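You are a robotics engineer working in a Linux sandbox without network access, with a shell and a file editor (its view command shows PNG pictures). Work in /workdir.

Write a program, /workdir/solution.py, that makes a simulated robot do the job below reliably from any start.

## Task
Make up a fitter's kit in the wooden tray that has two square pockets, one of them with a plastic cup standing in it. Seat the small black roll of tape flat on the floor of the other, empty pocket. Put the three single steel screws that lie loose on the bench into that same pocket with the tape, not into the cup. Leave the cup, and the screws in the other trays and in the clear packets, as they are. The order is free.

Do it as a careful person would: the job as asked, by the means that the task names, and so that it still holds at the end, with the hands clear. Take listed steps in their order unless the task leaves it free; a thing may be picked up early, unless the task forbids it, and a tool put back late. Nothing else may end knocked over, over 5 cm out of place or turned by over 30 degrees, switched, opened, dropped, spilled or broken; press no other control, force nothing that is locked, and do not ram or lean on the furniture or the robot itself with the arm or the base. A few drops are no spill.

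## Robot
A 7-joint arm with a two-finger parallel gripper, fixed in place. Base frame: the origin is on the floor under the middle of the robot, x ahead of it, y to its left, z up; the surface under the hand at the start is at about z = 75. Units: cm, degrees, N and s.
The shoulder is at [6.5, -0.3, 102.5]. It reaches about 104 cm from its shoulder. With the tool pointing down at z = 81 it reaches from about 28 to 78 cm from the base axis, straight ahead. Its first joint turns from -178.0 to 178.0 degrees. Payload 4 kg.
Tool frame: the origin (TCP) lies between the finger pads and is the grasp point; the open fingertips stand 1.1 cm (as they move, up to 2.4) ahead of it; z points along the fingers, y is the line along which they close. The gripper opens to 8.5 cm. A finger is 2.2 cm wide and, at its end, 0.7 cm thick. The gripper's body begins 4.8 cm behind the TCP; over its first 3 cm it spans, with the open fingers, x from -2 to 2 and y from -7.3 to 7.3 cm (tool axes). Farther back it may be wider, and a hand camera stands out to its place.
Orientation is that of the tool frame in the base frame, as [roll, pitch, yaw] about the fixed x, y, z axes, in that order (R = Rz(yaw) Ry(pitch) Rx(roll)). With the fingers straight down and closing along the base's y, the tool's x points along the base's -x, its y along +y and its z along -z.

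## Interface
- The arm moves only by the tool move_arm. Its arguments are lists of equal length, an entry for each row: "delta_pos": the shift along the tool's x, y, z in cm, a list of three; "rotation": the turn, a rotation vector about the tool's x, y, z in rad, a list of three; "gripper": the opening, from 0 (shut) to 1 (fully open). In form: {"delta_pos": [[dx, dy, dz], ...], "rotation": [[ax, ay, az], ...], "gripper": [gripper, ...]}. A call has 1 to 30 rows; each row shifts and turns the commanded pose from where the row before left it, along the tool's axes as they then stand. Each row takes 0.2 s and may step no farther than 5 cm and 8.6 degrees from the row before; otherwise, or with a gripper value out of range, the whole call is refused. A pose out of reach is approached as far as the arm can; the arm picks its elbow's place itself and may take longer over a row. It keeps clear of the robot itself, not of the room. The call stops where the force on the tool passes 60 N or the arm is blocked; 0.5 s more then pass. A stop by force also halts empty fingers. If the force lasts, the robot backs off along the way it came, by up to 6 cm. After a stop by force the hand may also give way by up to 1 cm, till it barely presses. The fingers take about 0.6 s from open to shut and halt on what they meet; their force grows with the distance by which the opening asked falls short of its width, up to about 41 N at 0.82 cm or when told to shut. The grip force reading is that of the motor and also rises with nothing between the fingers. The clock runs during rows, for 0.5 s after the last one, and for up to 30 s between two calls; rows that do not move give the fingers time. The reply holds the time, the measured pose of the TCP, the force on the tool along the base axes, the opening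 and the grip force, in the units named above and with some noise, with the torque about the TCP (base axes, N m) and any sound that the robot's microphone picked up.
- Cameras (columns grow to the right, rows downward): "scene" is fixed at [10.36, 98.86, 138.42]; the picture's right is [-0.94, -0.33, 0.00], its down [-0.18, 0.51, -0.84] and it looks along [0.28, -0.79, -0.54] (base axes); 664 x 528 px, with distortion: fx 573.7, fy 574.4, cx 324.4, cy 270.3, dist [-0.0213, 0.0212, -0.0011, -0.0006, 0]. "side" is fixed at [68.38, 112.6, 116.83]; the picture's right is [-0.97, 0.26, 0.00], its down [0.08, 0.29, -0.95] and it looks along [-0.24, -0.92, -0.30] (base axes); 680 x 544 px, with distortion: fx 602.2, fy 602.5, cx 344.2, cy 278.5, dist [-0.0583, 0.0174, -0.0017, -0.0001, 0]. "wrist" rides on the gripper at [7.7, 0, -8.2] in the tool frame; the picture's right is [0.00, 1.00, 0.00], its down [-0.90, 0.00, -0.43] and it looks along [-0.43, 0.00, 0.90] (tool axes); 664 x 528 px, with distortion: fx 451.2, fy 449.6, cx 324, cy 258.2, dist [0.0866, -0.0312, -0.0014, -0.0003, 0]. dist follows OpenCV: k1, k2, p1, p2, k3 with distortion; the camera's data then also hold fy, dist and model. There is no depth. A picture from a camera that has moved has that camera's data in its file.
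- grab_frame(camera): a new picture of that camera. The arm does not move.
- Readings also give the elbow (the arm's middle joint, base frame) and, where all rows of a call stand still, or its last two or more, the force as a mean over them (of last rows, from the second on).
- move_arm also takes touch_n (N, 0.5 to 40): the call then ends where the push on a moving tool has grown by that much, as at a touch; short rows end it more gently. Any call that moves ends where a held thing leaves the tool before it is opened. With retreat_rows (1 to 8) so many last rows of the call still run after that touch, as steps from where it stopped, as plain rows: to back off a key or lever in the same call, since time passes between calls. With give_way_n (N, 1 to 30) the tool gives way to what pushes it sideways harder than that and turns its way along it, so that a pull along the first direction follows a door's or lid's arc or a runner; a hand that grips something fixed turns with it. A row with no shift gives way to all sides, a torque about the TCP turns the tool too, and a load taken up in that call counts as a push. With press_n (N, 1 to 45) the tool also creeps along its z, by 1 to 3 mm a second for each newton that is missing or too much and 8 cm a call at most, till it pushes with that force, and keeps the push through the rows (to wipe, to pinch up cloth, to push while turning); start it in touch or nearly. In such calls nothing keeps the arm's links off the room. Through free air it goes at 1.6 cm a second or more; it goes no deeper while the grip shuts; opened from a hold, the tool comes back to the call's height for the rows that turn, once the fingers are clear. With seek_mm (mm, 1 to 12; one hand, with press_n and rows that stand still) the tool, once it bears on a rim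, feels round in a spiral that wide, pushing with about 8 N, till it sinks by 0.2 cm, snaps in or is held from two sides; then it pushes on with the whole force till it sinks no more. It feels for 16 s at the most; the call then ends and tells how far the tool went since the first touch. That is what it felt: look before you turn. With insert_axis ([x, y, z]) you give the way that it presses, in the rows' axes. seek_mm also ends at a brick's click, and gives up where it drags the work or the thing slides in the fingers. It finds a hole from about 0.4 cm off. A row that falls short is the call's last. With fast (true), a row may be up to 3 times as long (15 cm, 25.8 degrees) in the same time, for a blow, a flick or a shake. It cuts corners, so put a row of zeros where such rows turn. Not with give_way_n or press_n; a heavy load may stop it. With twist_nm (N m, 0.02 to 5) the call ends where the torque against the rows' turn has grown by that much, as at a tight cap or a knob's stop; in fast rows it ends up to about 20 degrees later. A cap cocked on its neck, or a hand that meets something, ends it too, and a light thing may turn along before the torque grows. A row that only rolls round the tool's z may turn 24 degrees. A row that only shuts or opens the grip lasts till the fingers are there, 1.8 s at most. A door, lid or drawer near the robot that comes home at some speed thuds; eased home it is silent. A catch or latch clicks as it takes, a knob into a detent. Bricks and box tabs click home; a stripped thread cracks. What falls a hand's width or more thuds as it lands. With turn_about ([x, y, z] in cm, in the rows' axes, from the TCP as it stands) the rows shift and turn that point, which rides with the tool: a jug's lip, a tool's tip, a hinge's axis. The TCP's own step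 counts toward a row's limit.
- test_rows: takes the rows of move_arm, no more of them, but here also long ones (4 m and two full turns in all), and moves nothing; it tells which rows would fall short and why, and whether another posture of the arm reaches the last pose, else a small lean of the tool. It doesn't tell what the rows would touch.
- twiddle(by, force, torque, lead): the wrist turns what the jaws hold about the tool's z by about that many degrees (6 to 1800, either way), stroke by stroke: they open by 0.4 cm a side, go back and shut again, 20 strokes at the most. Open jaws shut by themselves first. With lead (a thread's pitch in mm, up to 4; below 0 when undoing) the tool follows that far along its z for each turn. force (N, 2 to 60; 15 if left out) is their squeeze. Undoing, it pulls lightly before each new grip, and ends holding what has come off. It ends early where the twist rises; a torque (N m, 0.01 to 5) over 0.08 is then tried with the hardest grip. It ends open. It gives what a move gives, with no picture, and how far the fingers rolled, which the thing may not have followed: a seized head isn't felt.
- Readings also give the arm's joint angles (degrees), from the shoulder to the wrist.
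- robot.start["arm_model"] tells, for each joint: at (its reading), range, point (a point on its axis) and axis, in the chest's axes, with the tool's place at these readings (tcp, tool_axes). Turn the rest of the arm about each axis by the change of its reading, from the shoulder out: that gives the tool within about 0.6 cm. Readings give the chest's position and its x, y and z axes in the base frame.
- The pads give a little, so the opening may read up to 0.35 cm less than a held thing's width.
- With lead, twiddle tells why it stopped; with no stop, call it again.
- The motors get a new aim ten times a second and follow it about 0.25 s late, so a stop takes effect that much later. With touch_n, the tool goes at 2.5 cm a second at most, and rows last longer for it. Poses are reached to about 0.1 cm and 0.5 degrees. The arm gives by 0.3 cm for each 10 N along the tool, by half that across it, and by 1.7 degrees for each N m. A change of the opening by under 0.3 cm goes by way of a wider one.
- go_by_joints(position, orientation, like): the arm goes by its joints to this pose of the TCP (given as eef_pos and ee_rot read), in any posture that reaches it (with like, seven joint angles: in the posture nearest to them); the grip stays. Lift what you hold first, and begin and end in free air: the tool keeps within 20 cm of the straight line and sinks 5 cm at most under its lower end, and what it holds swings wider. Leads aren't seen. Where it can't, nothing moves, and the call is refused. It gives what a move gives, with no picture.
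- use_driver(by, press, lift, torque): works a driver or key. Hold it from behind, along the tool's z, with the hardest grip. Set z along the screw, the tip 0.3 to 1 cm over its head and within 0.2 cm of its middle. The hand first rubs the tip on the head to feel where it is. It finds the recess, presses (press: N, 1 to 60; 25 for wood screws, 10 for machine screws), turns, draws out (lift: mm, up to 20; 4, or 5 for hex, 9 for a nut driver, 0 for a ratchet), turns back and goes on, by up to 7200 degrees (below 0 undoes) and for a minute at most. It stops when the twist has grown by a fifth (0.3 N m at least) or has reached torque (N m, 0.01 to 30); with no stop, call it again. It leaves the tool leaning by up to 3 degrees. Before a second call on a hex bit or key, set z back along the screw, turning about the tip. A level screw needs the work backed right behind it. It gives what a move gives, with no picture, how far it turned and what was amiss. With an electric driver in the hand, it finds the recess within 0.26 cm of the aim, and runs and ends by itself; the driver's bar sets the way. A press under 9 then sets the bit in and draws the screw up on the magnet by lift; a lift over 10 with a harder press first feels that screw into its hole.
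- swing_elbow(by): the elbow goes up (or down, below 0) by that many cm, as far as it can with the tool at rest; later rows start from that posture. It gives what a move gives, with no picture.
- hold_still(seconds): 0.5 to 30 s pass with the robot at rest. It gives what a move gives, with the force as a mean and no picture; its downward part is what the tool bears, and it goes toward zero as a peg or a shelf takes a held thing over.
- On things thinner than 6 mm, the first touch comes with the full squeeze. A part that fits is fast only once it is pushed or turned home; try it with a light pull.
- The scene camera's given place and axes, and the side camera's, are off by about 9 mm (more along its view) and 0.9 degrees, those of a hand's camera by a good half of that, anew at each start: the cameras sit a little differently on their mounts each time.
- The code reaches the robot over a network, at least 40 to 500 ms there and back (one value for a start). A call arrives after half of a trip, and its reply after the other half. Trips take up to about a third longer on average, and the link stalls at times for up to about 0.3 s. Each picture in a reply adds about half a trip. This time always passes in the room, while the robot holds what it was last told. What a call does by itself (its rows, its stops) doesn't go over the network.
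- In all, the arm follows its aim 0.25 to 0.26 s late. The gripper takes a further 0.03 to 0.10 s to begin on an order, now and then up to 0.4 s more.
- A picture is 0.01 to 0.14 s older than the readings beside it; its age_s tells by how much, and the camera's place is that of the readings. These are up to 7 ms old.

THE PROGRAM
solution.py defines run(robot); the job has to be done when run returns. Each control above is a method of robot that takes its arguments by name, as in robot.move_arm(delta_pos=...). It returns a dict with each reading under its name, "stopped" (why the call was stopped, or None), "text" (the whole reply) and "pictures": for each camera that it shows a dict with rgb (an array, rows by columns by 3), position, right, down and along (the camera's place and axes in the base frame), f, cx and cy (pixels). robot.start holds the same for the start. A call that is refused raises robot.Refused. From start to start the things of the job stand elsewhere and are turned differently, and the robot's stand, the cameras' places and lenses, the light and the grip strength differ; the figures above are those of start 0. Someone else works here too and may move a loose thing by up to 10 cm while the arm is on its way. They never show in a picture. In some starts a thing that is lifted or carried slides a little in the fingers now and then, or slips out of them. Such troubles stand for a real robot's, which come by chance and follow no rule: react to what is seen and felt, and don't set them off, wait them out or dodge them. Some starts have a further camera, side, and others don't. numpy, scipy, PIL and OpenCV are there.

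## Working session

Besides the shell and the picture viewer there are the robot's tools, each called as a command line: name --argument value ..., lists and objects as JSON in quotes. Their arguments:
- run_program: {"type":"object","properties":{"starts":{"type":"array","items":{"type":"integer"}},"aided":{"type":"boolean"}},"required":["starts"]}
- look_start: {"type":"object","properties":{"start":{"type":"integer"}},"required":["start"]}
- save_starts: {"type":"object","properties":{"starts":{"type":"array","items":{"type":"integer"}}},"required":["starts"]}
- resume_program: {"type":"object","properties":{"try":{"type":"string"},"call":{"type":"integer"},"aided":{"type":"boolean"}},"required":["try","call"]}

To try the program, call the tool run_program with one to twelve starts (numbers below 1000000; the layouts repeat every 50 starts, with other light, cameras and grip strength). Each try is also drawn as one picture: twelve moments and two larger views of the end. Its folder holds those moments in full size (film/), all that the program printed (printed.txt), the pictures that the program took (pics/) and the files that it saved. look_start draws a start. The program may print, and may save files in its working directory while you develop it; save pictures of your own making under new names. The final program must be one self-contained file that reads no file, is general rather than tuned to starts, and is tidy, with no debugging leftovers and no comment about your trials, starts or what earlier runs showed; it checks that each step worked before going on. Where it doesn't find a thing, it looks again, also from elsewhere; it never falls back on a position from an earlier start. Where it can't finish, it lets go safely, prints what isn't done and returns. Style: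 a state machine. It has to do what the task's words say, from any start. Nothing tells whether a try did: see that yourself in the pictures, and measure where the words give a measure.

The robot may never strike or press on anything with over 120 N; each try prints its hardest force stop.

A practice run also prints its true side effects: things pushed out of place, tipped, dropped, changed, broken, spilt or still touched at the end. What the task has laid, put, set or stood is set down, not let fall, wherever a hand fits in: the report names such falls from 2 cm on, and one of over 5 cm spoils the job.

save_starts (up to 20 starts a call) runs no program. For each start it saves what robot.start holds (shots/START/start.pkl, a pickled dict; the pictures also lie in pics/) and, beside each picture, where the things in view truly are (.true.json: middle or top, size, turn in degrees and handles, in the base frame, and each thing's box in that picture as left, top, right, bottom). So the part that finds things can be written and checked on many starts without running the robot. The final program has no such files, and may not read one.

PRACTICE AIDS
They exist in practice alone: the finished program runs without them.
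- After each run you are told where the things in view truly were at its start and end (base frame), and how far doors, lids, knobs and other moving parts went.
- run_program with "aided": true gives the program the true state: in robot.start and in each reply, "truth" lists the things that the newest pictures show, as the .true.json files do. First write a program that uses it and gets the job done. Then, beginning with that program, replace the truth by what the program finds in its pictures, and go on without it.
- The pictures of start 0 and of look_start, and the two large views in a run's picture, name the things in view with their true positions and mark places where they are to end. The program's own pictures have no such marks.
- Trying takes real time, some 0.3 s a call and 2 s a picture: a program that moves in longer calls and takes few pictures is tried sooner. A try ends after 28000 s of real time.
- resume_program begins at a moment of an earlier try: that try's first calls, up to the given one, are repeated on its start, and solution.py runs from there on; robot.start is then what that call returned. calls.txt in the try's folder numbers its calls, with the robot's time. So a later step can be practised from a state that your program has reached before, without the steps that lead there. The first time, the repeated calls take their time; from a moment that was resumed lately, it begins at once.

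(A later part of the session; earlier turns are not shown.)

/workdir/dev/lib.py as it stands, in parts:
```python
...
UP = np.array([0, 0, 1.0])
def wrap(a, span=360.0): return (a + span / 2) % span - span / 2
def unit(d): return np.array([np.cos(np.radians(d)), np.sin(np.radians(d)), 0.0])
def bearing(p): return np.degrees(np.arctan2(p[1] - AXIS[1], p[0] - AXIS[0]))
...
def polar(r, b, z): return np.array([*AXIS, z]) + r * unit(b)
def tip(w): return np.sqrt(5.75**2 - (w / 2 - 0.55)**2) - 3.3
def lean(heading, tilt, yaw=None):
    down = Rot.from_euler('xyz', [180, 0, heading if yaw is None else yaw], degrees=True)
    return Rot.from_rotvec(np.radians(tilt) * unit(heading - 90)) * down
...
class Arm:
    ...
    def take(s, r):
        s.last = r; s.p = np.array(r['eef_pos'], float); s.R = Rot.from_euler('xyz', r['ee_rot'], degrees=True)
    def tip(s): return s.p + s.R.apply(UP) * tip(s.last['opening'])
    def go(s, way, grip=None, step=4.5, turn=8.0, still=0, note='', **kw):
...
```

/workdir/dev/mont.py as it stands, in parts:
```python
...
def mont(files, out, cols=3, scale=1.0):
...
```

run_program --starts '[10,12]' --aided true

```text
start 10: the program ran to its end; ended at 391 s after 313 calls; force stops 0; side effects: none; picture: runs/007_start10/film.png
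truly, at the start (base frame, cm): black insulating tape middle [35.2, 31.6, 75.9], turned -38.0 degrees; screw middle [44.9, 48.3, 75.2], turned 97.0 degrees; screw middle [28.7, 40.1, 75.2], turned -164.0 degrees; screw middle [34.9, 50.9, 75.2], turned -103.0 degrees; earbud case lid middle [44.9, 8.2, 77.4], turned to -0.0 degrees (shut 0.0, open 100.0); earbud case middle [44.9, 8.3, 76.0], turned -42.0 degrees; black phone middle [54.9, 5.1, 75.9], turned -71.0 degrees; green bottle cap middle [54.1, 16.2, 76.2], turned -90.0 degrees; blanking plate middle [50.4, 22.4, 76.8], turned 180.0 degrees; fennel sachet middle [55.5, 16.1, 75.4], its own corners [[51.4, 19.6, 75.4], [51.4, 12.6, 75.4], [59.5, 12.6, 75.4], [59.5, 19.6, 75.4]], 100% lying open; blanking plate middle [55.6, 20.0, 76.5], turned -180.0 degrees; spare phone middle [36.4, 18.2, 75.5], turned -82.0 degrees; blanking plate middle [56.8, 23.5, 78.2], turned -97.0 degrees; blanking plate middle [55.3, 22.7, 76.6], turned 37.0 degrees; small oil bottle middle [65.3, 9.6, 76.5], turned 111.0 degrees; blanking plate middle [62.6, 21.1, 77.4], turned 152.0 degrees
truly, at the end (base frame, cm): black insulating tape middle [35.2, 31.6, 75.9], turned -38.0 degrees; screw middle [35.8, 46.2, 75.2], turned -162.0 degrees; screw middle [28.7, 40.1, 75.2], turned -164.0 degrees; screw middle [46.6, 38.0, 75.2], turned 148.0 degrees; blanking plate middle [50.4, 22.4, 76.8], turned 180.0 degrees; spare phone middle [36.4, 18.2, 75.5], turned -82.0 degrees; clear wrapper middle [58.4, 62.5, 75.4], its own corners [[61.3, 56.8, 75.2], [63.0, 66.7, 75.2], [56.0, 68.3, 75.5], [53.5, 58.6, 75.2]], 98% lying open; blanking plate middle [55.3, 22.7, 76.6], turned 37.0 degrees; blanking plate middle [56.8, 23.5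, 78.2], turned -97.0 degrees; packed screw middle [66.2, 47.4, 75.5], turned -76.0 degrees; wrapped screw packet middle [66.6, 47.4, 75.7], its own corners [[68.4, 45.8, 75.7], [67.5, 49.6, 75.6], [64.7, 48.9, 75.7], [65.7, 45.2, 75.7]], 100% lying open; packed screw middle [67.0, 47.3, 75.5], turned 112.0 degrees; clear switch sleeve middle [67.4, 44.2, 76.1], its own corners [[71.0, 39.1, 76.2], [67.8, 50.6, 75.9], [63.9, 49.6, 75.9], [66.9, 37.9, 76.2]], 83% lying open; blanking plate middle [59.2, 23.9, 76.4], turned -97.0 degrees; piano switch rocker middle [67.9, 42.3, 77.1], turned to 0.0 degrees (shut 0.0, open 10.0); wrapped piano switch middle [67.9, 42.3, 76.1], turned 105.0 degrees
truly, parts that move: earbud case lid turns from 0 (shut) to 100 (open) degrees: -0 at the start, -0 to -0 on the way, -0 at the end; piano switch rocker turns from 0 (shut) to 10 (open) degrees: 0 at the start, 0 to 0 on the way, 0 at the end; piano switch rocker turns from 0 (shut) to 10 (open) degrees: 0 at the start, 0 to 0 on the way, 0 at the end; piano switch rocker turns from 0 (shut) to 10 (open) degrees: 0 at the start, 0 to 0 on the way, 0 at the end

start 12: the program ran to its end; ended at 376 s after 315 calls; force stops 0; side effects: none; picture: runs/007_start12/film.png
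truly, at the start (base frame, cm): black insulating tape middle [42.7, 33.9, 75.9], turned -133.0 degrees; screw middle [29.9, 57.4, 75.2], turned -44.0 degrees; screw middle [43.3, 64.2, 75.2], turned 3.0 degrees; screw middle [30.9, 48.9, 75.2], turned -122.0 degrees; earbud case lid middle [39.9, 13.2, 77.4], turned to -0.0 degrees (shut 0.0, open 100.0); green bottle cap middle [49.1, 21.2, 76.2], turned -90.0 degrees; blanking plate middle [51.8, 28.5, 78.2], turned -97.0 degrees; blanking plate middle [50.6, 25.0, 76.5], turned -180.0 degrees; black phone middle [49.9, 10.1, 75.9], turned -71.0 degrees; fennel sachet middle [50.5, 21.1, 75.4], its own corners [[46.4, 24.6, 75.4], [46.4, 17.6, 75.4], [54.5, 17.6, 75.4], [54.5, 24.6, 75.4]], 100% lying open; earbud case middle [39.9, 13.4, 76.0], turned -42.0 degrees; blanking plate middle [45.4, 27.4, 76.8], turned 180.0 degrees; blanking plate middle [50.3, 27.7, 76.6], turned 37.0 degrees; blanking plate middle [57.6, 26.1, 77.4], turned 152.0 degrees; small oil bottle middle [60.3, 14.7, 76.5], turned 111.0 degrees; blanking plate middle [54.2, 28.9, 76.4], turned -96.0 degrees
truly, at the end (base frame, cm): black insulating tape middle [42.7, 33.9, 75.9], turned -133.0 degrees; screw middle [29.9, 57.4, 75.2], turned -44.0 degrees; screw middle [43.3, 64.2, 75.2], turned 3.0 degrees; screw middle [36.3, 50.7, 75.2], turned -103.0 degrees; blanking plate middle [45.4, 27.4, 76.8], turned 180.0 degrees; clear wrapper middle [53.4, 67.5, 75.4], its own corners [[56.3, 61.8, 75.2], [58.0, 71.7, 75.2], [51.0, 73.3, 75.5], [48.5, 63.7, 75.2]], 98% lying open; packed screw middle [61.2, 52.4, 75.5], turned -76.0 degrees; wrapped screw packet middle [61.6, 52.4, 75.7], its own corners [[63.4, 50.9, 75.7], [62.5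, 54.6, 75.6], [59.7, 53.9, 75.7], [60.7, 50.2, 75.7]], 100% lying open; blanking plate middle [50.3, 27.7, 76.6], turned 37.0 degrees; blanking plate middle [51.8, 28.5, 78.2], turned -97.0 degrees; clear switch sleeve middle [62.4, 49.2, 76.1], its own corners [[66.0, 44.1, 76.2], [62.8, 55.6, 75.9], [58.9, 54.6, 75.9], [61.9, 43.0, 76.2]], 83% lying open; piano switch rocker middle [62.9, 47.3, 77.1], turned to 0.0 degrees (shut 0.0, open 10.0); wrapped piano switch middle [62.9, 47.3, 76.1], turned 105.0 degrees; spare phone middle [31.4, 23.2, 75.5], turned -82.0 degrees; blanking plate middle [54.2, 28.9, 76.4], turned -96.0 degrees; blanking plate middle [50.6, 25.0, 76.5], turned -180.0 degrees
truly, parts that move: earbud case lid turns from 0 (shut) to 100 (open) degrees: -0 at the start, -0 to -0 on the way, -0 at the end; piano switch rocker turns from 0 (shut) to 10 (open) degrees: 0 at the start, 0 to 0 on the way, 0 at the end
```

```bash
cd /workdir; cat runs/*_start1[02]/out.txt | sort -k3,3n -k5,5n
```

```text
T tilt 12 off    8 back 0.45 real 0.59 dy -0.08 dz -0.02 F 0.8 open 0.63 0.63 z 77.7 off2    0 tl 174 OK
T tilt 12 off   42 back 0.45 real 0.41 dy -0.06 dz -0.03 F 0.9 open 0.60 0.60 z 78.1 off2    1 tl 60 OK
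T tilt 12 off   46 back 0.30 real 0.27 dy 0.01 dz -0.02 F 0.3 open 0.00 0.00 z 75.2 off2   14 tl 120 FAIL
T tilt 12 off   61 back 0.45 real 0.42 dy 0.14 dz -0.04 F 0.5 open 0.00 0.00 z 75.2 off2   57 tl 60 FAIL
T tilt 12 off   73 back 0.45 real 0.45 dy 0.02 dz -0.01 F 1.7 open 1.81 1.81 z 77.2 off2   73 tl 4 OK
T tilt 12 off   82 back 0.15 real 0.30 dy 0.07 dz -0.04 F 1.3 open 0.57 0.57 z 77.9 off2   59 tl 91 OK
T tilt 12 off   85 back 0.30 real 0.25 dy -0.14 dz -0.02 F 2.1 open 1.79 1.79 z 77.2 off2   87 tl 6 OK
T tilt 12 off   98 back 0.30 real 0.34 dy 0.05 dz -0.03 F 1.8 open 0.52 0.52 z 78.0 off2  121 tl 89 OK
T tilt 12 off   99 back 0.15 real 0.20 dy -0.07 dz -0.03 F 1.4 open 0.54 0.54 z 77.9 off2  158 tl 90 OK
T tilt 12 off  113 back 0.30 real 0.27 dy 0.04 dz -0.04 F 1.0 open 0.49 0.49 z 77.8 off2   36 tl 88 OK
T tilt 12 off  132 back 0.30 real 0.28 dy -0.04 dz -0.02 F 0.8 open 0.51 0.51 z 77.9 off2   93 tl 89 OK
T tilt 12 off  136 back 0.15 real 0.14 dy 0.15 dz -0.06 F 0.5 open 0.53 0.53 z 77.9 off2   31 tl 93 OK
T tilt 12 off  138 back 0.15 real 0.21 dy 0.05 dz -0.01 F 2.4 open 0.54 0.54 z 77.0 off2  179 tl 24 OK
T tilt 12 off  140 back 0.30 real 0.12 dy 0.03 dz -0.01 F 1.2 open 0.51 0.51 z 77.9 off2  162 tl 89 OK
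T tilt 12 off  150 back 0.15 real 0.19 dy 0.08 dz -0.01 F 1.2 open 0.48 0.48 z 77.2 off2  179 tl 30 OK
T tilt 12 off  156 back 0.45 real 0.52 dy 0.14 dz -0.02 F 1.3 open 0.52 0.52 z 77.1 off2  179 tl 101 OK
T tilt 12 off  157 back 0.30 real 0.31 dy 0.03 dz -0.01 F 0.7 open 0.50 0.50 z 77.8 off2  177 tl 88 OK
T tilt 12 off  161 back 0.15 real 0.10 dy 0.00 dz -0.03 F 3.2 open 0.47 0.47 z 77.7 off2    4 tl 96 OK
T tilt 12 off  162 back 0.45 real 0.47 dy 0.01 dz 0.00 F 1.0 open 0.52 0.52 z 77.4 off2  179 tl 26 OK
T tilt 12 off  171 back 0.15 real 0.37 dy -0.14 dz -0.02 F 1.8 open 0.52 0.52 z 77.0 off2  177 tl 159 OK
T tilt 12 off  176 back 0.45 real 0.35 dy 0.10 dz -0.03 F 0.2 open 0.50 0.50 z 77.4 off2  176 tl 86 OK
T tilt 12 off  177 back 0.45 real 0.51 dy 0.10 dz -0.03 F -0.9 open 0.61 0.61 z 77.5 off2  179 tl 64 OK
T tilt 20 off   14 back 0.30 real 0.19 dy 0.01 dz -0.03 F 2.0 open 0.54 0.54 z 77.2 off2    1 tl 31 OK
T tilt 20 off   17 back 0.30 real 0.28 dy -0.09 dz -0.02 F 0.5 open 0.60 0.53 z 77.8 off2    0 tl 29 OK
T tilt 20 off   18 back 0.30 real 0.35 dy -0.06 dz -0.03 F 2.0 open 0.00 0.00 z 75.2 off2    6 tl 60 FAIL
T tilt 20 off   34 back 0.30 real 0.26 dy -0.09 dz -0.02 F 1.7 open 0.52 0.52 z 78.9 off2    0 tl 142 OK
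T tilt 20 off   40 back 0.30 real 0.27 dy -0.00 dz -0.01 F 0.1 open 0.01 0.01 z 75.2 off2  148 tl 5 FAIL
T tilt 20 off   44 back 0.45 real 0.59 dy 0.07 dz -0.02 F 5.7 open 0.00 0.00 z 75.2 off2    3 tl 120 FAIL
T tilt 20 off   52 back 0.30 real 0.41 dy -0.07 dz -0.02 F 1.0 open 0.02 0.02 z 75.2 off2  162 tl 175 FAIL
T tilt 20 off   57 back 0.15 real 0.06 dy 0.12 dz -0.01 F 0.3 open 0.00 0.00 z 75.2 off2   90 tl 120 FAIL
T tilt 20 off   85 back 0.45 real 0.37 dy 0.06 dz -0.02 F 0.8 open 0.54 0.54 z 77.9 off2  111 tl 90 OK
T tilt 20 off   87 back 0.45 real 0.51 dy 0.10 dz -0.01 F 1.4 open 1.81 1.81 z 77.2 off2   88 tl 10 OK
T tilt 20 off   93 back 0.45 real 0.57 dy -0.04 dz -0.01 F 1.7 open 0.54 0.54 z 77.9 off2  118 tl 90 OK
T tilt 20 off  109 back 0.15 real 0.23 dy 0.08 dz -0.03 F 1.8 open 0.48 0.48 z 77.9 off2   73 tl 92 OK
T tilt 20 off  112 back 0.15 real 0.13 dy 0.11 dz -0.01 F 0.9 open 0.01 0.01 z 75.2 off2   98 tl 120 FAIL
T tilt 20 off  116 back 0.45 real 0.47 dy -0.06 dz -0.01 F 4.9 open 0.03 0.03 z 75.2 off2  121 tl 5 FAIL
T tilt 20 off  117 back 0.45 real 0.40 dy 0.01 dz -0.01 F 0.8 open 0.47 0.47 z 77.9 off2   94 tl 89 OK
T tilt 20 off  120 back 0.15 real 0.14 dy -0.03 dz -0.01 F 5.5 open 0.00 0.00 z 75.2 off2  136 tl 5 FAIL
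T tilt 20 off  147 back 0.15 real 0.24 dy 0.07 dz 0.00 F 0.7 open 0.53 0.53 z 77.7 off2  179 tl 85 OK
T tilt 20 off  151 back 0.30 real 0.24 dy -0.04 dz -0.03 F 1.6 open 0.52 0.52 z 77.3 off2  178 tl 26 OK
T tilt 20 off  151 back 0.30 real 0.35 dy -0.07 dz 0.01 F 1.1 open 0.52 0.52 z 77.6 off2  179 tl 143 OK
T tilt 20 off  169 back 0.30 real 0.31 dy 0.03 dz -0.03 F 4.2 open 0.02 0.02 z 75.2 off2  165 tl 175 FAIL
T tilt 20 off  169 back 0.30 real 0.43 dy 0.02 dz -0.01 F 4.6 open 0.00 0.00 z 75.2 off2  166 tl 175 FAIL
T tilt 20 off  173 back 0.45 real 0.57 dy -0.00 dz -0.02 F 0.3 open 0.47 0.47 z 78.0 off2  114 tl 90 OK
T tilt 20 off  176 back 0.15 real 0.12 dy 0.13 dz -0.02 F 0.2 open 0.51 0.51 z 77.5 off2  179 tl 154 OK
T tilt 20 off  178 back 0.30 real 0.33 dy -0.12 dz -0.00 F 1.2 open 0.51 0.51 z 78.0 off2  179 tl 154 OK
T tilt 28 off    5 back 0.15 real 0.17 dy -0.01 dz -0.03 F 0.3 open 0.51 0.51 z 77.5 off2    2 tl 90 OK
T tilt 28 off    6 back 0.15 real 0.14 dy 0.01 dz -0.01 F -0.7 open 0.59 0.59 z 77.2 off2    3 tl 59 OK
T tilt 28 off   10 back 0.30 real 0.32 dy -0.14 dz -0.02 F 6.9 open 0.03 0.03 z 75.2 off2    0 tl 175 FAIL
T tilt 28 off   11 back 0.15 real 0.26 dy 0.06 dz -0.03 F 7.0 open 0.00 0.00 z 75.2 off2    1 tl 60 FAIL
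T tilt 28 off   12 back 0.45 real 0.56 dy -0.08 dz -0.03 F 1.8 open 0.41 0.41 z 77.0 off2    0 tl 14 OK
T tilt 28 off   26 back 0.15 real 0.13 dy 0.06 dz -0.01 F -0.2 open 0.60 0.60 z 77.8 off2    2 tl 162 OK
T tilt 28 off   26 back 0.30 real 0.29 dy -0.08 dz -0.00 F 2.4 open 0.52 0.52 z 77.3 off2    2 tl 146 OK
T tilt 28 off   34 back 0.30 real 0.28 dy -0.11 dz -0.00 F -0.1 open 0.50 0.50 z 77.6 off2    0 tl 91 OK
T tilt 28 off   51 back 0.15 real 0.21 dy -0.08 dz -0.01 F 1.5 open 0.01 0.01 z 75.2 off2    1 tl 5 FAIL
T tilt 28 off   73 back 0.45 real 0.50 dy -0.08 dz -0.01 F 1.1 open 0.55 0.55 z 77.9 off2   87 tl 92 OK
T tilt 28 off   77 back 0.30 real 0.40 dy -0.09 dz -0.02 F 1.5 open 0.49 0.49 z 77.9 off2    5 tl 88 OK
T tilt 28 off  103 back 0.15 real 0.16 dy -0.03 dz -0.02 F 0.9 open 0.00 0.00 z 75.2 off2  116 tl 90 FAIL
T tilt 28 off  105 back 0.30 real 0.26 dy 0.17 dz -0.02 F 2.5 open 0.00 0.00 z 75.2 off2  109 tl 60 FAIL
T tilt 28 off  117 back 0.30 real 0.26 dy 0.08 dz -0.02 F 3.4 open 0.01 0.01 z 75.2 off2  121 tl 5 FAIL
T tilt 28 off  122 back 0.45 real 0.42 dy -0.04 dz -0.02 F 1.8 open 0.00 0.00 z 75.2 off2  127 tl 60 FAIL
T tilt 28 off  125 back 0.45 real 0.41 dy -0.02 dz 0.01 F -0.2 open 0.00 0.00 z 75.2 off2  154 tl 120 FAIL
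T tilt 28 off  134 back 0.45 real 0.34 dy -0.02 dz -0.02 F 4.5 open 0.00 0.00 z 75.2 off2  140 tl 5 FAIL
T tilt 28 off  147 back 0.15 real 0.02 dy -0.02 dz -0.01 F 1.3 open 0.51 0.51 z 77.3 off2  179 tl 26 OK
T tilt 28 off  148 back 0.30 real 0.18 dy 0.05 dz -0.03 F 0.2 open 0.01 0.01 z 75.2 off2  148 tl 175 FAIL
T tilt 28 off  154 back 0.30 real 0.24 dy -0.07 dz -0.00 F 0.0 open 0.47 0.47 z 77.9 off2  118 tl 90 OK
T tilt 28 off  158 back 0.30 real 0.31 dy -0.11 dz -0.02 F 1.5 open 0.44 0.44 z 77.6 off2  178 tl 59 OK
T tilt 28 off  166 back 0.15 real 0.18 dy 0.01 dz -0.01 F 0.5 open 0.43 0.43 z 77.9 off2  107 tl 90 OK
T tilt 28 off  167 back 0.45 real 0.40 dy -0.05 dz -0.02 F 0.5 open 0.47 0.47 z 77.9 off2  108 tl 90 OK
T tilt 28 off  167 back 0.45 real 0.41 dy 0.07 dz -0.03 F 3.8 open 0.00 0.00 z 75.2 off2  169 tl 5 FAIL
T tilt 28 off  168 back 0.15 real 0.24 dy 0.08 dz -0.02 F 0.2 open 0.00 0.00 z 75.2 off2  100 tl 5 FAIL
T tilt 28 off  172 back 0.15 real 0.21 dy -0.10 dz 0.00 F 0.0 open 0.52 0.52 z 77.6 off2  178 tl 34 OK
```

```bash
cd /workdir; cp dev/lib.py solution.py; cat >> solution.py <<'EOF'
import io, contextlib
def run(robot):
    a = Arm(robot); rng=np.random.default_rng(int(robot.start['eef_pos'][0]*100)); out=[]; log=[]
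    def at(t, R, w): return (t - tip(w) * R.apply(UP), R)
    p, R = polar(50, 55, 100), lean(55, 20)
    a.take(robot.go_by_joints(position=p.tolist(), orientation=R.as_euler('xyz', degrees=True).tolist(), like=[55, 15, 0, 85, 0, 55, 0]))
    def screws(note=''):
        r=robot.grab_frame(camera='wrist'); log.append(dict(note=note, pic=r['pictures']['wrist'], truth=r['truth'], p=a.p, R=a.R.as_matrix(), opening=a.last['opening']))
        return [t for t in r['truth'] if t['name']=='screw']
    x=min(screws(),key=lambda t:np.linalg.norm(np.array(t['centre'][:2])-[38,52]))
    for n in range(24):
      with contextlib.redirect_stdout(io.StringIO()):
        p=np.array(x['centre']); b=bearing(p); t=rng.choice([15,25,33]); h=b+rng.uniform(-30,30); w=rng.choice([0,0.3])
        R=lean(h,t); off=wrap(x['yaw']-h)
        corner=np.array([*p[:2],75.0])+unit(h)*2.6+unit(h+90)*rng.uniform(-.2,.2)
        g=corner+1.1*R.apply([1,0,0])
        a.go([at(g+UP*2.5,R,w)],grip=w)
        a.go([at(g+UP*0.6,R,w)])
        a.go([at(g-UP*0.5,R,w)],step=0.2,touch_n=2.5)
        up=rng.choice([0.05,0.15]); q=a.p+UP*up-unit(h)*7
        r=a.go([(a.p+UP*up,a.R),(q,a.R)],step=0.6); zend=a.tip()[2]-g[2]
        a.go([(a.p+unit(h)*1+UP*3,a.R)])
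        x=min(screws('free'),key=lambda t:np.linalg.norm(np.array(t['centre'])-a.tip()))
        d=np.array(x['centre'])-p
        out.append('D tilt %d off %4d w %.1f up %.2f zend %.2f moved %.1f side %.1f off2 %d'%(t,abs(off),w,up,zend,-d@unit(h),d@unit(h+90),abs(wrap(x['yaw']-h))))
        p=np.array(x['centre']); b=bearing(p); dx=rng.choice([-0.2,0.2,0.5,0.8]); dy=rng.uniform(-.3,.3); da=rng.uniform(-15,15); t=rng.choice([0,0,0,4])
        R=lean(b,t,b+wrap(x['yaw']+da-b,180)); w=1.6
        g=np.array([*p[:2],75.0])+unit(x['yaw'])*dx+unit(x['yaw']+90)*dy
        a.go([at(g+UP*2.5,R,w)],grip=w)
        a.go([at(g+UP*0.7,R,w)])
        a.go([at(g-UP*0.5,R,w)],step=0.2,touch_n=2.5)
        e=a.tip()-g
        r=a.go([(a.p,a.R)],grip=0,still=2); F=r['contact_force'][2]; o1=r['opening']
        r=a.go([(a.p+UP*2,a.R)],step=1); ok=r['opening']>0.15 and not r['stopped']; o2=r['opening']
        y=min(screws('held'),key=lambda t:np.linalg.norm(np.array(t['centre'])-p))
        if ok:
            Q=lean(b+rng.uniform(-90,90),0); T=np.array([38,52,a.tip()[2]])
            a.go([at(T,Q,o2),at(T-UP*1.85,Q,o2)])
        a.go([(a.p,a.R),(a.p,a.R),(a.p,a.R),(a.p+UP*3,a.R)],grip=max(o2,0.6)+0.8)
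        x=min(screws('free'),key=lambda t:np.linalg.norm(np.array(t['centre'])-a.tip()))
      out.append('V tilt %d dx %.1f dy %.2f da %3d dz %.2f F %.1f open %.2f %.2f z %.1f tl %d %s'%(t,dx,dy,da,e[2],F,o1,o2,y['centre'][2],y['tilt'],'OK' if ok and y['centre'][2]>76.3 else 'FAIL'))
    open('out.txt','w').write('\n'.join(out)+'\n'); pickle.dump(log, open('log.pkl', 'wb'))
EOF
```

```text
(no output)
```

run_program --starts '[6,15]' --aided true

```text
start 6: the program ran to its end; ended at 473 s after 357 calls; force stops 0; side effects: screw is still touched; picture: runs/008_start6/film.png
truly, at the start (base frame, cm): black insulating tape middle [28.7, 55.8, 75.9], turned 37.0 degrees; divided wooden tray near part top [81.5, 17.7, 75.7], turned 11.0 degrees; screw middle [39.4, 53.9, 75.2], turned -136.0 degrees; screw middle [35.0, 36.2, 75.2], turned -173.0 degrees; screw middle [38.5, 38.4, 75.2], turned -87.0 degrees; earbud case lid middle [39.9, 18.2, 77.4], turned to -0.0 degrees (shut 0.0, open 100.0); earbud case middle [39.9, 18.4, 76.0], turned -42.0 degrees; black phone middle [49.9, 15.1, 75.9], turned -71.0 degrees; green bottle cap middle [49.1, 26.2, 76.2], turned -90.0 degrees; fennel sachet middle [50.5, 26.1, 75.4], its own corners [[46.4, 29.6, 75.4], [46.4, 22.6, 75.4], [54.5, 22.6, 75.4], [54.5, 29.6, 75.4]], 100% lying open; blanking plate middle [50.6, 30.0, 76.5], turned -180.0 degrees; blanking plate middle [45.4, 32.4, 76.8], turned 180.0 degrees; blanking plate middle [51.8, 33.5, 78.2], turned -97.0 degrees; small oil bottle middle [60.3, 19.7, 76.5], turned 111.0 degrees; blanking plate middle [50.3, 32.7, 76.6], turned 37.0 degrees; spare phone middle [31.4, 28.2, 75.5], turned -82.0 degrees
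truly, at the end (base frame, cm): black insulating tape middle [28.7, 55.8, 75.9], turned 37.0 degrees; divided wooden tray near part top [81.5, 17.7, 75.7], turned 11.0 degrees; screw middle [36.0, 41.5, 80.6], turned -137.0 degrees; screw middle [35.0, 36.2, 75.2], turned -173.0 degrees; screw middle [38.5, 38.4, 75.2], turned -87.0 degrees; blanking plate middle [45.4, 32.4, 76.8], turned 180.0 degrees; spare phone middle [31.4, 28.2, 75.5], turned -82.0 degrees; blanking plate middle [50.3, 32.7, 76.6], turned 37.0 degrees; blanking plate middle [51.8, 33.5, 78.2], turned -97.0 degrees; blanking plate middle [50.6, 30.0, 76.5], turned -180.0 degrees; blanking plate middle [54.2, 33.9, 76.4], turned -96.0 degrees; green bottle cap middle [49.1, 26.2, 76.2], turned -90.0 degrees; fennel sachet middle [50.5, 26.1, 75.4], its own corners [[46.4, 29.6, 75.4], [46.4, 22.6, 75.4], [54.5, 22.6, 75.4], [54.5, 29.6, 75.4]], 100% lying open; earbud case lid middle [39.9, 18.2, 77.4], turned to -0.0 degrees (shut 0.0, open 100.0); earbud case middle [39.9, 18.4, 76.0], turned -42.0 degrees; socket insert middle [57.1, 32.2, 76.0], turned 7.0 degrees
truly, parts that move: earbud case lid turns from 0 (shut) to 100 (open) degrees: -0 at the start, -0 to -0 on the way, -0 at the end; piano switch rocker turns from 0 (shut) to 10 (open) degrees: 0 at the start, 0 to 0 on the way, 0 at the end

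start 15: the program ran to its end; ended at 510 s after 362 calls; force stops 0; side effects: none; picture: runs/008_start15/film.png
truly, at the start (base frame, cm): black insulating tape middle [31.1, 55.2, 75.9], turned 95.0 degrees; screw middle [25.9, 60.6, 75.2], turned 139.0 degrees; screw middle [34.6, 32.5, 75.2], turned 76.0 degrees; screw middle [37.2, 49.0, 75.2], turned 76.0 degrees; earbud case lid middle [39.9, 13.2, 77.4], turned to -0.0 degrees (shut 0.0, open 100.0); earbud case middle [39.9, 13.4, 76.0], turned -42.0 degrees; green bottle cap middle [49.1, 21.2, 76.2], turned -90.0 degrees; black phone middle [49.9, 10.1, 75.9], turned -71.0 degrees; blanking plate middle [51.8, 28.5, 78.2], turned -97.0 degrees; blanking plate middle [45.4, 27.4, 76.8], turned 180.0 degrees; blanking plate middle [50.6, 25.0, 76.5], turned -180.0 degrees; fennel sachet middle [50.5, 21.1, 75.4], its own corners [[46.4, 24.6, 75.4], [46.4, 17.6, 75.4], [54.5, 17.6, 75.4], [54.5, 24.6, 75.4]], 100% lying open; blanking plate middle [50.3, 27.7, 76.6], turned 37.0 degrees; small oil bottle middle [60.3, 14.7, 76.5], turned 111.0 degrees; blanking plate middle [57.6, 26.1, 77.4], turned 152.0 degrees; spare phone middle [31.4, 23.2, 75.5], turned -82.0 degrees
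truly, at the end (base frame, cm): black insulating tape middle [31.1, 55.2, 75.9], turned 95.0 degrees; screw middle [25.9, 60.6, 75.2], turned 139.0 degrees; screw middle [34.6, 32.5, 75.2], turned 76.0 degrees; screw middle [38.2, 52.0, 75.2], turned -173.0 degrees; clear wrapper middle [53.4, 67.5, 75.4], its own corners [[56.3, 61.8, 75.2], [58.0, 71.7, 75.2], [51.0, 73.3, 75.5], [48.5, 63.7, 75.2]], 98% lying open; packed screw middle [61.2, 52.4, 75.5], turned -76.0 degrees; wrapped screw packet middle [61.6, 52.4, 75.7], its own corners [[63.4, 50.9, 75.7], [62.5, 54.6, 75.6], [59.7, 53.9, 75.7], [60.7, 50.2, 75.7]], 100% lying open; packed screw middle [62.0, 52.3, 75.5], turned 112.0 degrees; clear switch sleeve middle [62.4, 49.2, 76.1], its own corners [[66.0, 44.1, 76.2], [62.8, 55.6, 75.9], [58.9, 54.6, 75.9], [61.9, 43.0, 76.2]], 83% lying open; piano switch rocker middle [62.9, 47.3, 77.1], turned to 0.0 degrees (shut 0.0, open 10.0); wrapped piano switch middle [62.9, 47.3, 76.1], turned 105.0 degrees; blanking plate middle [45.4, 27.4, 76.8], turned 180.0 degrees; blanking plate middle [51.8, 28.5, 78.2], turned -97.0 degrees; blanking plate middle [50.3, 27.7, 76.6], turned 37.0 degrees; packed screw middle [64.5, 60.7, 75.5], turned -105.0 degrees; blanking plate middle [54.2, 28.9, 76.4], turned -96.0 degrees
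truly, parts that move: earbud case lid turns from 0 (shut) to 100 (open) degrees: -0 at the start, -0 to -0 on the way, -0 at the end; piano switch rocker turns from 0 (shut) to 10 (open) degrees: 0 at the start, 0 to 0 on the way, 0 at the end
```

```bash
cd /workdir; cat runs/008*/out.txt | sort -k1,1 -k3,3n -k5,5n
```

```text
D tilt 15 off    7 w 0.3 up 0.15 zend 0.13 moved 5.3 side -0.2 off2 0
D tilt 15 off   63 w 0.3 up 0.15 zend 0.09 moved 4.6 side -1.3 off2 87
D tilt 15 off   73 w 0.0 up 0.05 zend 0.01 moved 4.9 side 0.2 off2 94
D tilt 15 off   90 w 0.3 up 0.05 zend 0.06 moved 4.7 side 0.1 off2 96
D tilt 15 off  100 w 0.3 up 0.15 zend 0.11 moved 4.6 side 0.0 off2 95
D tilt 15 off  114 w 0.3 up 0.05 zend -0.00 moved 5.4 side 0.0 off2 105
D tilt 15 off  118 w 0.3 up 0.15 zend 0.15 moved 4.7 side 0.2 off2 97
D tilt 15 off  126 w 0.3 up 0.15 zend 0.04 moved 4.7 side -0.1 off2 100
D tilt 15 off  129 w 0.3 up 0.15 zend 0.18 moved 4.6 side -0.1 off2 95
D tilt 15 off  130 w 0.3 up 0.15 zend 0.19 moved 4.3 side -1.3 off2 132
D tilt 15 off  143 w 0.0 up 0.05 zend 0.39 moved 4.0 side 0.0 off2 131
D tilt 15 off  143 w 0.3 up 0.15 zend 0.12 moved 4.9 side 0.2 off2 91
D tilt 15 off  156 w 0.0 up 0.15 zend 0.45 moved 3.5 side -0.1 off2 156
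D tilt 15 off  172 w 0.0 up 0.15 zend 0.21 moved 1.8 side -0.4 off2 178
D tilt 15 off  174 w 0.3 up 0.15 zend -0.00 moved 6.2 side -0.2 off2 179
D tilt 15 off  177 w 0.0 up 0.15 zend 0.07 moved 5.3 side 0.0 off2 179
D tilt 25 off   74 w 0.0 up 0.15 zend 0.14 moved 4.8 side -0.7 off2 91
D tilt 25 off   87 w 0.3 up 0.15 zend 0.17 moved 4.7 side 0.8 off2 113
D tilt 25 off   90 w 0.0 up 0.05 zend -0.00 moved 5.1 side 0.9 off2 127
D tilt 25 off   91 w 0.0 up 0.15 zend 0.17 moved 4.1 side 1.4 off2 129
D tilt 25 off  100 w 0.0 up 0.15 zend 0.15 moved 4.5 side 1.4 off2 134
D tilt 25 off  102 w 0.0 up 0.05 zend 0.15 moved 4.7 side -1.1 off2 135
D tilt 25 off  102 w 0.0 up 0.15 zend 0.14 moved 4.3 side -1.8 off2 141
D tilt 25 off  105 w 0.0 up 0.15 zend 0.05 moved 5.5 side 0.3 off2 103
D tilt 25 off  114 w 0.0 up 0.15 zend 0.15 moved 2.8 side 0.2 off2 117
D tilt 25 off  136 w 0.3 up 0.15 zend 0.28 moved 5.5 side 0.1 off2 115
D tilt 25 off  141 w 0.3 up 0.15 zend 0.20 moved 5.2 side 0.1 off2 138
D tilt 25 off  157 w 0.3 up 0.15 zend 0.39 moved 4.0 side -0.1 off2 159
D tilt 25 off  159 w 0.0 up 0.15 zend 0.16 moved 5.4 side -0.1 off2 144
D tilt 25 off  168 w 0.0 up 0.15 zend 0.08 moved 5.6 side -0.0 off2 170
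D tilt 25 off  172 w 0.0 up 0.05 zend 0.09 moved 5.5 side -0.1 off2 178
D tilt 33 off   35 w 0.0 up 0.05 zend 0.11 moved 5.6 side 0.1 off2 52
D tilt 33 off   48 w 0.3 up 0.15 zend 0.17 moved 5.7 side -0.8 off2 27
D tilt 33 off   75 w 0.3 up 0.05 zend 0.04 moved 4.9 side -0.4 off2 103
D tilt 33 off   94 w 0.0 up 0.05 zend 0.02 moved 5.1 side 0.7 off2 114
D tilt 33 off  103 w 0.0 up 0.05 zend 0.06 moved 4.5 side 1.8 off2 138
D tilt 33 off  109 w 0.0 up 0.15 zend 0.42 moved 4.2 side 0.8 off2 136
D tilt 33 off  111 w 0.3 up 0.15 zend 0.13 moved 3.2 side 0.2 off2 141
D tilt 33 off  112 w 0.3 up 0.15 zend 0.17 moved 2.7 side 0.1 off2 114
D tilt 33 off  119 w 0.3 up 0.05 zend 0.47 moved 3.7 side 0.5 off2 149
D tilt 33 off  136 w 0.0 up 0.15 zend 0.43 moved 4.0 side 0.2 off2 144
D tilt 33 off  139 w 0.3 up 0.15 zend 0.12 moved 5.3 side 0.0 off2 146
D tilt 33 off  141 w 0.0 up 0.05 zend 0.37 moved 4.3 side -0.4 off2 141
D tilt 33 off  146 w 0.3 up 0.05 zend 0.08 moved 2.4 side -0.5 off2 178
D tilt 33 off  151 w 0.0 up 0.05 zend 0.16 moved 2.5 side -1.1 off2 158
D tilt 33 off  167 w 0.3 up 0.05 zend 0.07 moved 5.5 side 0.2 off2 176
D tilt 33 off  171 w 0.0 up 0.15 zend 0.44 moved 4.0 side -0.1 off2 178
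D tilt 33 off  172 w 0.0 up 0.15 zend 0.06 moved 2.4 side -0.3 off2 179
V tilt 0 dx -0.2 dy -0.02 da   8 dz -0.02 F 0.0 open 0.00 0.00 z 77.7 tl 30 FAIL
V tilt 0 dx -0.2 dy -0.02 da  -5 dz -0.02 F 0.0 open 0.59 0.59 z 77.3 tl 7 OK
V tilt 0 dx -0.2 dy -0.04 da  -7 dz -0.04 F -0.5 open 0.59 0.59 z 77.2 tl 123 OK
V tilt 0 dx -0.2 dy -0.24 da -12 dz -0.03 F -0.7 open 0.59 0.59 z 77.3 tl 5 OK
V tilt 0 dx -0.2 dy -0.28 da -13 dz -0.02 F 0.0 open 0.62 0.62 z 77.2 tl 89 OK
V tilt 0 dx -0.2 dy 0.07 da  -4 dz -0.00 F -0.2 open 0.57 0.57 z 77.2 tl 6 OK
V tilt 0 dx -0.2 dy 0.11 da   0 dz -0.04 F 0.3 open 0.61 0.61 z 77.3 tl 7 OK
V tilt 0 dx -0.2 dy 0.12 da   8 dz -0.02 F -0.2 open 0.58 0.58 z 77.6 tl 11 OK
V tilt 0 dx -0.2 dy 0.12 da -12 dz -0.02 F 0.0 open 0.59 0.59 z 77.3 tl 7 OK
V tilt 0 dx -0.2 dy 0.14 da  -8 dz -0.01 F -0.3 open 0.60 0.60 z 77.3 tl 4 OK
V tilt 0 dx -0.2 dy 0.15 da -12 dz -0.00 F 0.1 open 0.58 0.58 z 77.5 tl 130 OK
V tilt 0 dx -0.2 dy 0.23 da  11 dz -0.03 F 0.0 open 0.50 0.50 z 77.2 tl 32 OK
V tilt 0 dx -0.2 dy 0.27 da  -4 dz -0.01 F 0.2 open 0.59 0.59 z 77.2 tl 173 OK
V tilt 0 dx 0.2 dy -0.10 da  -2 dz -0.00 F -0.4 open 0.61 0.61 z 77.2 tl 8 OK
V tilt 0 dx 0.2 dy -0.21 da  -5 dz -0.01 F 0.3 open 0.53 0.53 z 77.2 tl 33 OK
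V tilt 0 dx 0.2 dy -0.27 da   9 dz -0.04 F 0.8 open 0.51 0.51 z 77.1 tl 26 OK
V tilt 0 dx 0.2 dy 0.02 da  11 dz -0.00 F 0.2 open 0.62 0.62 z 77.2 tl 172 OK
V tilt 0 dx 0.2 dy 0.07 da  -1 dz -0.01 F -0.4 open 0.61 0.61 z 77.3 tl 175 OK
V tilt 0 dx 0.2 dy 0.09 da  -8 dz -0.01 F 0.4 open 0.61 0.61 z 77.2 tl 5 OK
V tilt 0 dx 0.2 dy 0.11 da  -6 dz -0.03 F 1.1 open 0.00 0.00 z 77.8 tl 14 FAIL
V tilt 0 dx 0.2 dy 0.18 da  -8 dz -0.02 F 0.2 open 0.61 0.61 z 77.3 tl 6 OK
V tilt 0 dx 0.2 dy 0.23 da  -3 dz -0.03 F -1.4 open 0.54 0.54 z 77.3 tl 26 OK
V tilt 0 dx 0.5 dy -0.00 da  12 dz -0.01 F 0.3 open 0.53 0.53 z 77.4 tl 146 OK
V tilt 0 dx 0.5 dy -0.02 da  -6 dz -0.02 F 0.2 open 0.59 0.59 z 77.3 tl 175 OK
V tilt 0 dx 0.5 dy -0.03 da  -2 dz -0.02 F 0.0 open 0.61 0.61 z 77.4 tl 175 OK
V tilt 0 dx 0.5 dy -0.09 da   0 dz -0.02 F 0.1 open 0.60 0.60 z 77.3 tl 5 OK
V tilt 0 dx 0.5 dy -0.17 da -14 dz -0.01 F 2.1 open 0.52 0.52 z 77.2 tl 150 OK
V tilt 0 dx 0.5 dy -0.22 da  -4 dz -0.02 F -0.4 open 0.00 0.00 z 77.6 tl 31 FAIL
V tilt 0 dx 0.5 dy -0.23 da -10 dz 0.01 F 0.5 open 0.49 0.49 z 77.3 tl 153 OK
V tilt 0 dx 0.5 dy -0.26 da   7 dz -0.01 F 0.1 open 0.51 0.51 z 77.2 tl 94 OK
V tilt 0 dx 0.5 dy 0.05 da   1 dz -0.02 F 1.1 open 0.52 0.52 z 77.3 tl 154 OK
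V tilt 0 dx 0.5 dy 0.17 da -11 dz -0.01 F 1.3 open 0.50 0.50 z 77.3 tl 27 OK
V tilt 0 dx 0.5 dy 0.21 da   9 dz -0.01 F 0.2 open 0.62 0.62 z 77.3 tl 174 OK
V tilt 0 dx 0.8 dy -0.03 da  -7 dz -0.01 F 2.4 open 0.52 0.52 z 77.2 tl 32 OK
V tilt 0 dx 0.8 dy -0.11 da  -4 dz -0.01 F 0.2 open 0.62 0.62 z 77.3 tl 3 OK
V tilt 0 dx 0.8 dy -0.22 da   5 dz -0.01 F -0.6 open 0.55 0.55 z 77.6 tl 54 OK
V tilt 0 dx 0.8 dy -0.25 da   5 dz -0.02 F 0.3 open 0.52 0.52 z 77.5 tl 86 OK
V tilt 0 dx 0.8 dy 0.09 da  -3 dz -0.01 F -0.5 open 0.53 0.53 z 77.3 tl 149 OK
V tilt 0 dx 0.8 dy 0.13 da  -1 dz -0.02 F 0.9 open 0.56 0.56 z 77.2 tl 145 OK
V tilt 0 dx 0.8 dy 0.15 da  10 dz -0.02 F -0.2 open 0.54 0.54 z 77.9 tl 154 OK
V tilt 0 dx 0.8 dy 0.17 da   5 dz -0.01 F -0.2 open 0.54 0.54 z 77.3 tl 33 OK
V tilt 0 dx 0.8 dy 0.26 da  12 dz -0.01 F -0.2 open 0.01 0.01 z 77.9 tl 31 FAIL
V tilt 4 dx -0.2 dy -0.05 da   3 dz 0.08 F -0.2 open 0.61 0.61 z 77.3 tl 7 OK
V tilt 4 dx -0.2 dy -0.21 da  -3 dz 0.08 F 1.2 open 0.50 0.50 z 77.3 tl 34 OK
V tilt 4 dx 0.2 dy -0.13 da  -1 dz 0.07 F 1.0 open 0.56 0.56 z 77.2 tl 144 OK
V tilt 4 dx 0.2 dy -0.28 da  -5 dz 0.07 F 1.0 open 0.50 0.50 z 77.2 tl 95 OK
V tilt 4 dx 0.2 dy 0.16 da   6 dz 0.09 F 6.5 open 0.00 0.00 z 75.2 tl 120 FAIL
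V tilt 4 dx 0.8 dy 0.22 da  -3 dz 0.10 F 0.2 open 0.54 0.54 z 77.4 tl 84 OK
```

```bash
cd /workdir; grep -n FAIL runs/008*/out.txt; tail -4 runs/008_start6/out.txt; python3 - <<'EOF'
import pickle,sys,cv2,numpy as np
sys.path.insert(0,'dev'); from mont import mont
ims=[]
for d in ('runs/008_start6','runs/008_start15'):
    log=pickle.load(open(d+'/log.pkl','rb'))
    for i,l in enumerate(log):
        if l['note']=='held' and (l['opening']<0.2 or i in (2,5,8)):
            for k in (i,i+1):
                im=np.ascontiguousarray(log[k]['pic']['rgb'][240:528,150:512,::-1]); cv2.putText(im,'%s %d %.2f'%(d[-2:],k,log[k]['opening']),(5,20),0,0.6,(0,255,255),1); ims.append(im)
mont(ims,'/tmp/a.png',6,0.5)
EOF
```

```text
runs/008_start6/out.txt:32:V tilt 4 dx 0.2 dy 0.16 da   6 dz 0.09 F 6.5 open 0.00 0.00 z 75.2 tl 120 FAIL
runs/008_start6/out.txt:42:V tilt 0 dx 0.2 dy 0.11 da  -6 dz -0.03 F 1.1 open 0.00 0.00 z 77.8 tl 14 FAIL
runs/008_start6/out.txt:44:V tilt 0 dx -0.2 dy -0.02 da   8 dz -0.02 F 0.0 open 0.00 0.00 z 77.7 tl 30 FAIL
runs/008_start6/out.txt:46:V tilt 0 dx 0.8 dy 0.26 da  12 dz -0.01 F -0.2 open 0.01 0.01 z 77.9 tl 31 FAIL
runs/008_start6/out.txt:48:V tilt 0 dx 0.5 dy -0.22 da  -4 dz -0.02 F -0.4 open 0.00 0.00 z 77.6 tl 31 FAIL
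D tilt 15 off  172 w 0.0 up 0.15 zend 0.21 moved 1.8 side -0.4 off2 178
V tilt 0 dx 0.8 dy 0.26 da  12 dz -0.01 F -0.2 open 0.01 0.01 z 77.9 tl 31 FAIL
D tilt 33 off  172 w 0.0 up 0.15 zend 0.06 moved 2.4 side -0.3 off2 179
V tilt 0 dx 0.5 dy -0.22 da  -4 dz -0.02 F -0.4 open 0.00 0.00 z 77.6 tl 31 FAIL
```

View /tmp/a.png

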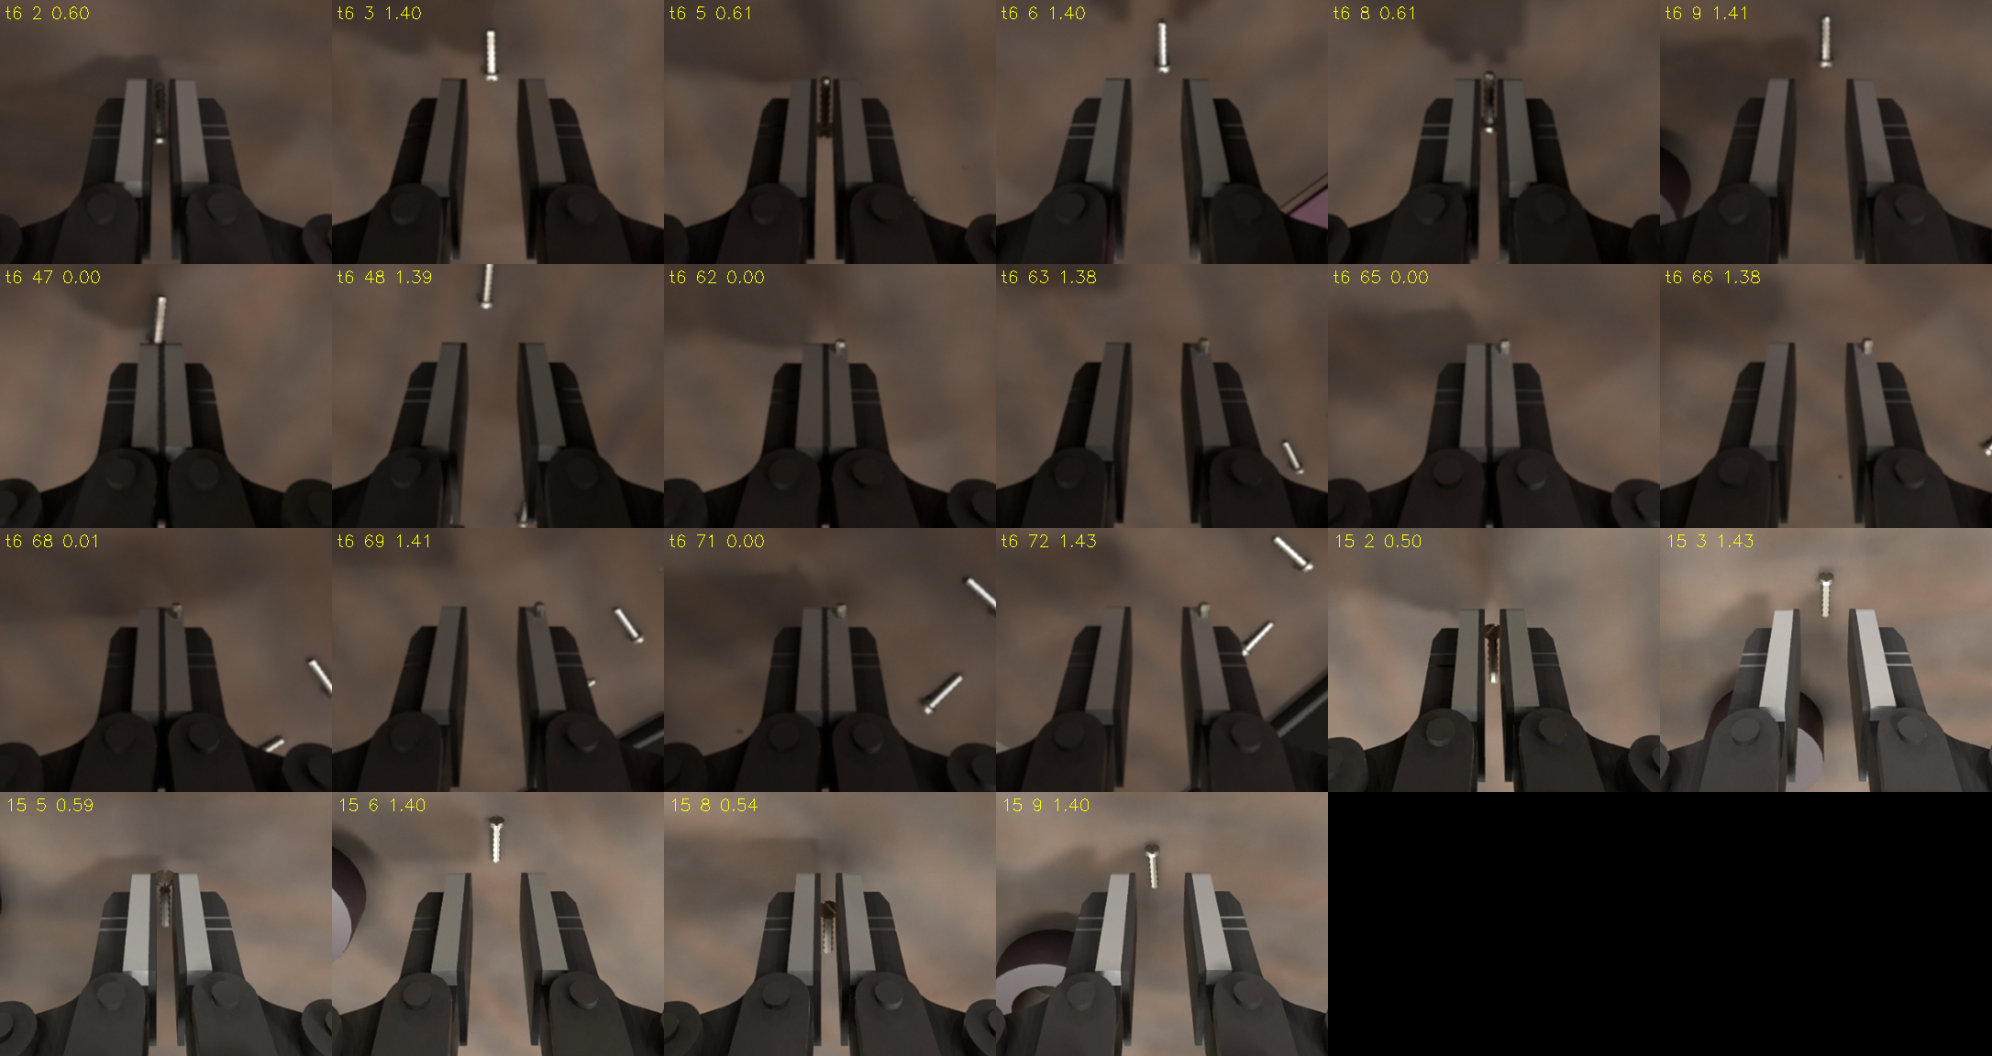

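```bash
cd /workdir; cp dev/lib.py solution.py; cat >> solution.py <<'EOF'
import io, contextlib
SCH={'B':[0.3],'C':[1.2,0.9,0.8,0.7,0.6,0.5,0.4,0.3,0.3],'D':[0.8,0.8,0.45,0.45,0.1],'E':[0.75,0.75,0.4],'F':[1.2,0.9,0.8,0.7,0.6,0.5,0.4,0.3,0.2,0.1,0]}
def run(robot):
    a = Arm(robot); rng=np.random.default_rng(int(robot.start['eef_pos'][0]*100)); out=[]; log=[]
    def at(t, R, w): return (t - tip(w) * R.apply(UP), R)
    p, R = polar(50, 55, 100), lean(55, 20)
    a.take(robot.go_by_joints(position=p.tolist(), orientation=R.as_euler('xyz', degrees=True).tolist(), like=[55, 15, 0, 85, 0, 55, 0]))
    def screws(): return [t for t in a.last['truth'] if t['name']=='screw']
    a.last['truth']=robot.grab_frame(camera='wrist')['truth']
    x=min(screws(),key=lambda t:np.linalg.norm(np.array(t['centre'][:2])-[38,52]))
    for n in range(60):
      with contextlib.redirect_stdout(io.StringIO()):
        p=np.array(x['centre']); b=bearing(p); dx=rng.choice([-0.1,0.2,0.5]); dy=rng.uniform(-.3,.3); da=rng.uniform(-10,10); s='BCDEF'[n%5]
        R=lean(b,0,b+wrap(x['yaw']+da-b,180)); w=1.6
        g=np.array([*p[:2],75.0])+unit(x['yaw'])*dx+unit(x['yaw']+90)*dy
        a.go([at(g+UP*2,R,w),at(g+UP*0.7,R,w)],grip=w)
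        a.go([at(g-UP*0.5,R,w)],step=0.2,touch_n=2.5)
        rows=SCH[s]+[SCH[s][-1]]*2; t0=a.last['t']
        a.take(robot.move_arm(delta_pos=[[0,0,0]]*len(rows),rotation=[[0,0,0]]*len(rows),gripper=[v/8.5 for v in rows])); a.grip=rows[-1]
        r=a.last; F=r['contact_force'][2]; o1=r['opening']; f1=r['finger_force']; dt=r['t']-t0
        r=a.go([(a.p+UP*2,a.R)],step=1); o2=r['opening']
        y=min(screws(),key=lambda t:np.linalg.norm(np.array(t['centre'])-p)); ok=y['centre'][2]>76.3; zz=y['centre'][2]-a.tip()[2]
        if ok:
            Q=lean(b+rng.uniform(-60,60),0); T=np.array([38,52,a.tip()[2]])
            a.go([at(T,Q,o2),at(T-UP*1.85,Q,o2)])
        a.go([(a.p,a.R),(a.p,a.R),(a.p,a.R),(a.p+UP*3,a.R)],grip=1.4)
        x=min(screws(),key=lambda t:np.linalg.norm(np.array(t['centre'])-a.tip()))
      out.append('%s dx %.1f dy %.2f dt %.1f F %.1f open %.2f %.2f f %.0f %.0f z %.2f tl %d>%d %s'%(s,dx,dy,dt,F,o1,o2,f1,r['finger_force'],zz,0,y['tilt'],'OK' if ok else 'FAIL'))
      if x['centre'][2]>76: out.append('STUCK '+s); break
    open('out.txt','w').write('\n'.join(out)+'\n')
EOF
```

```text
(no output)
```

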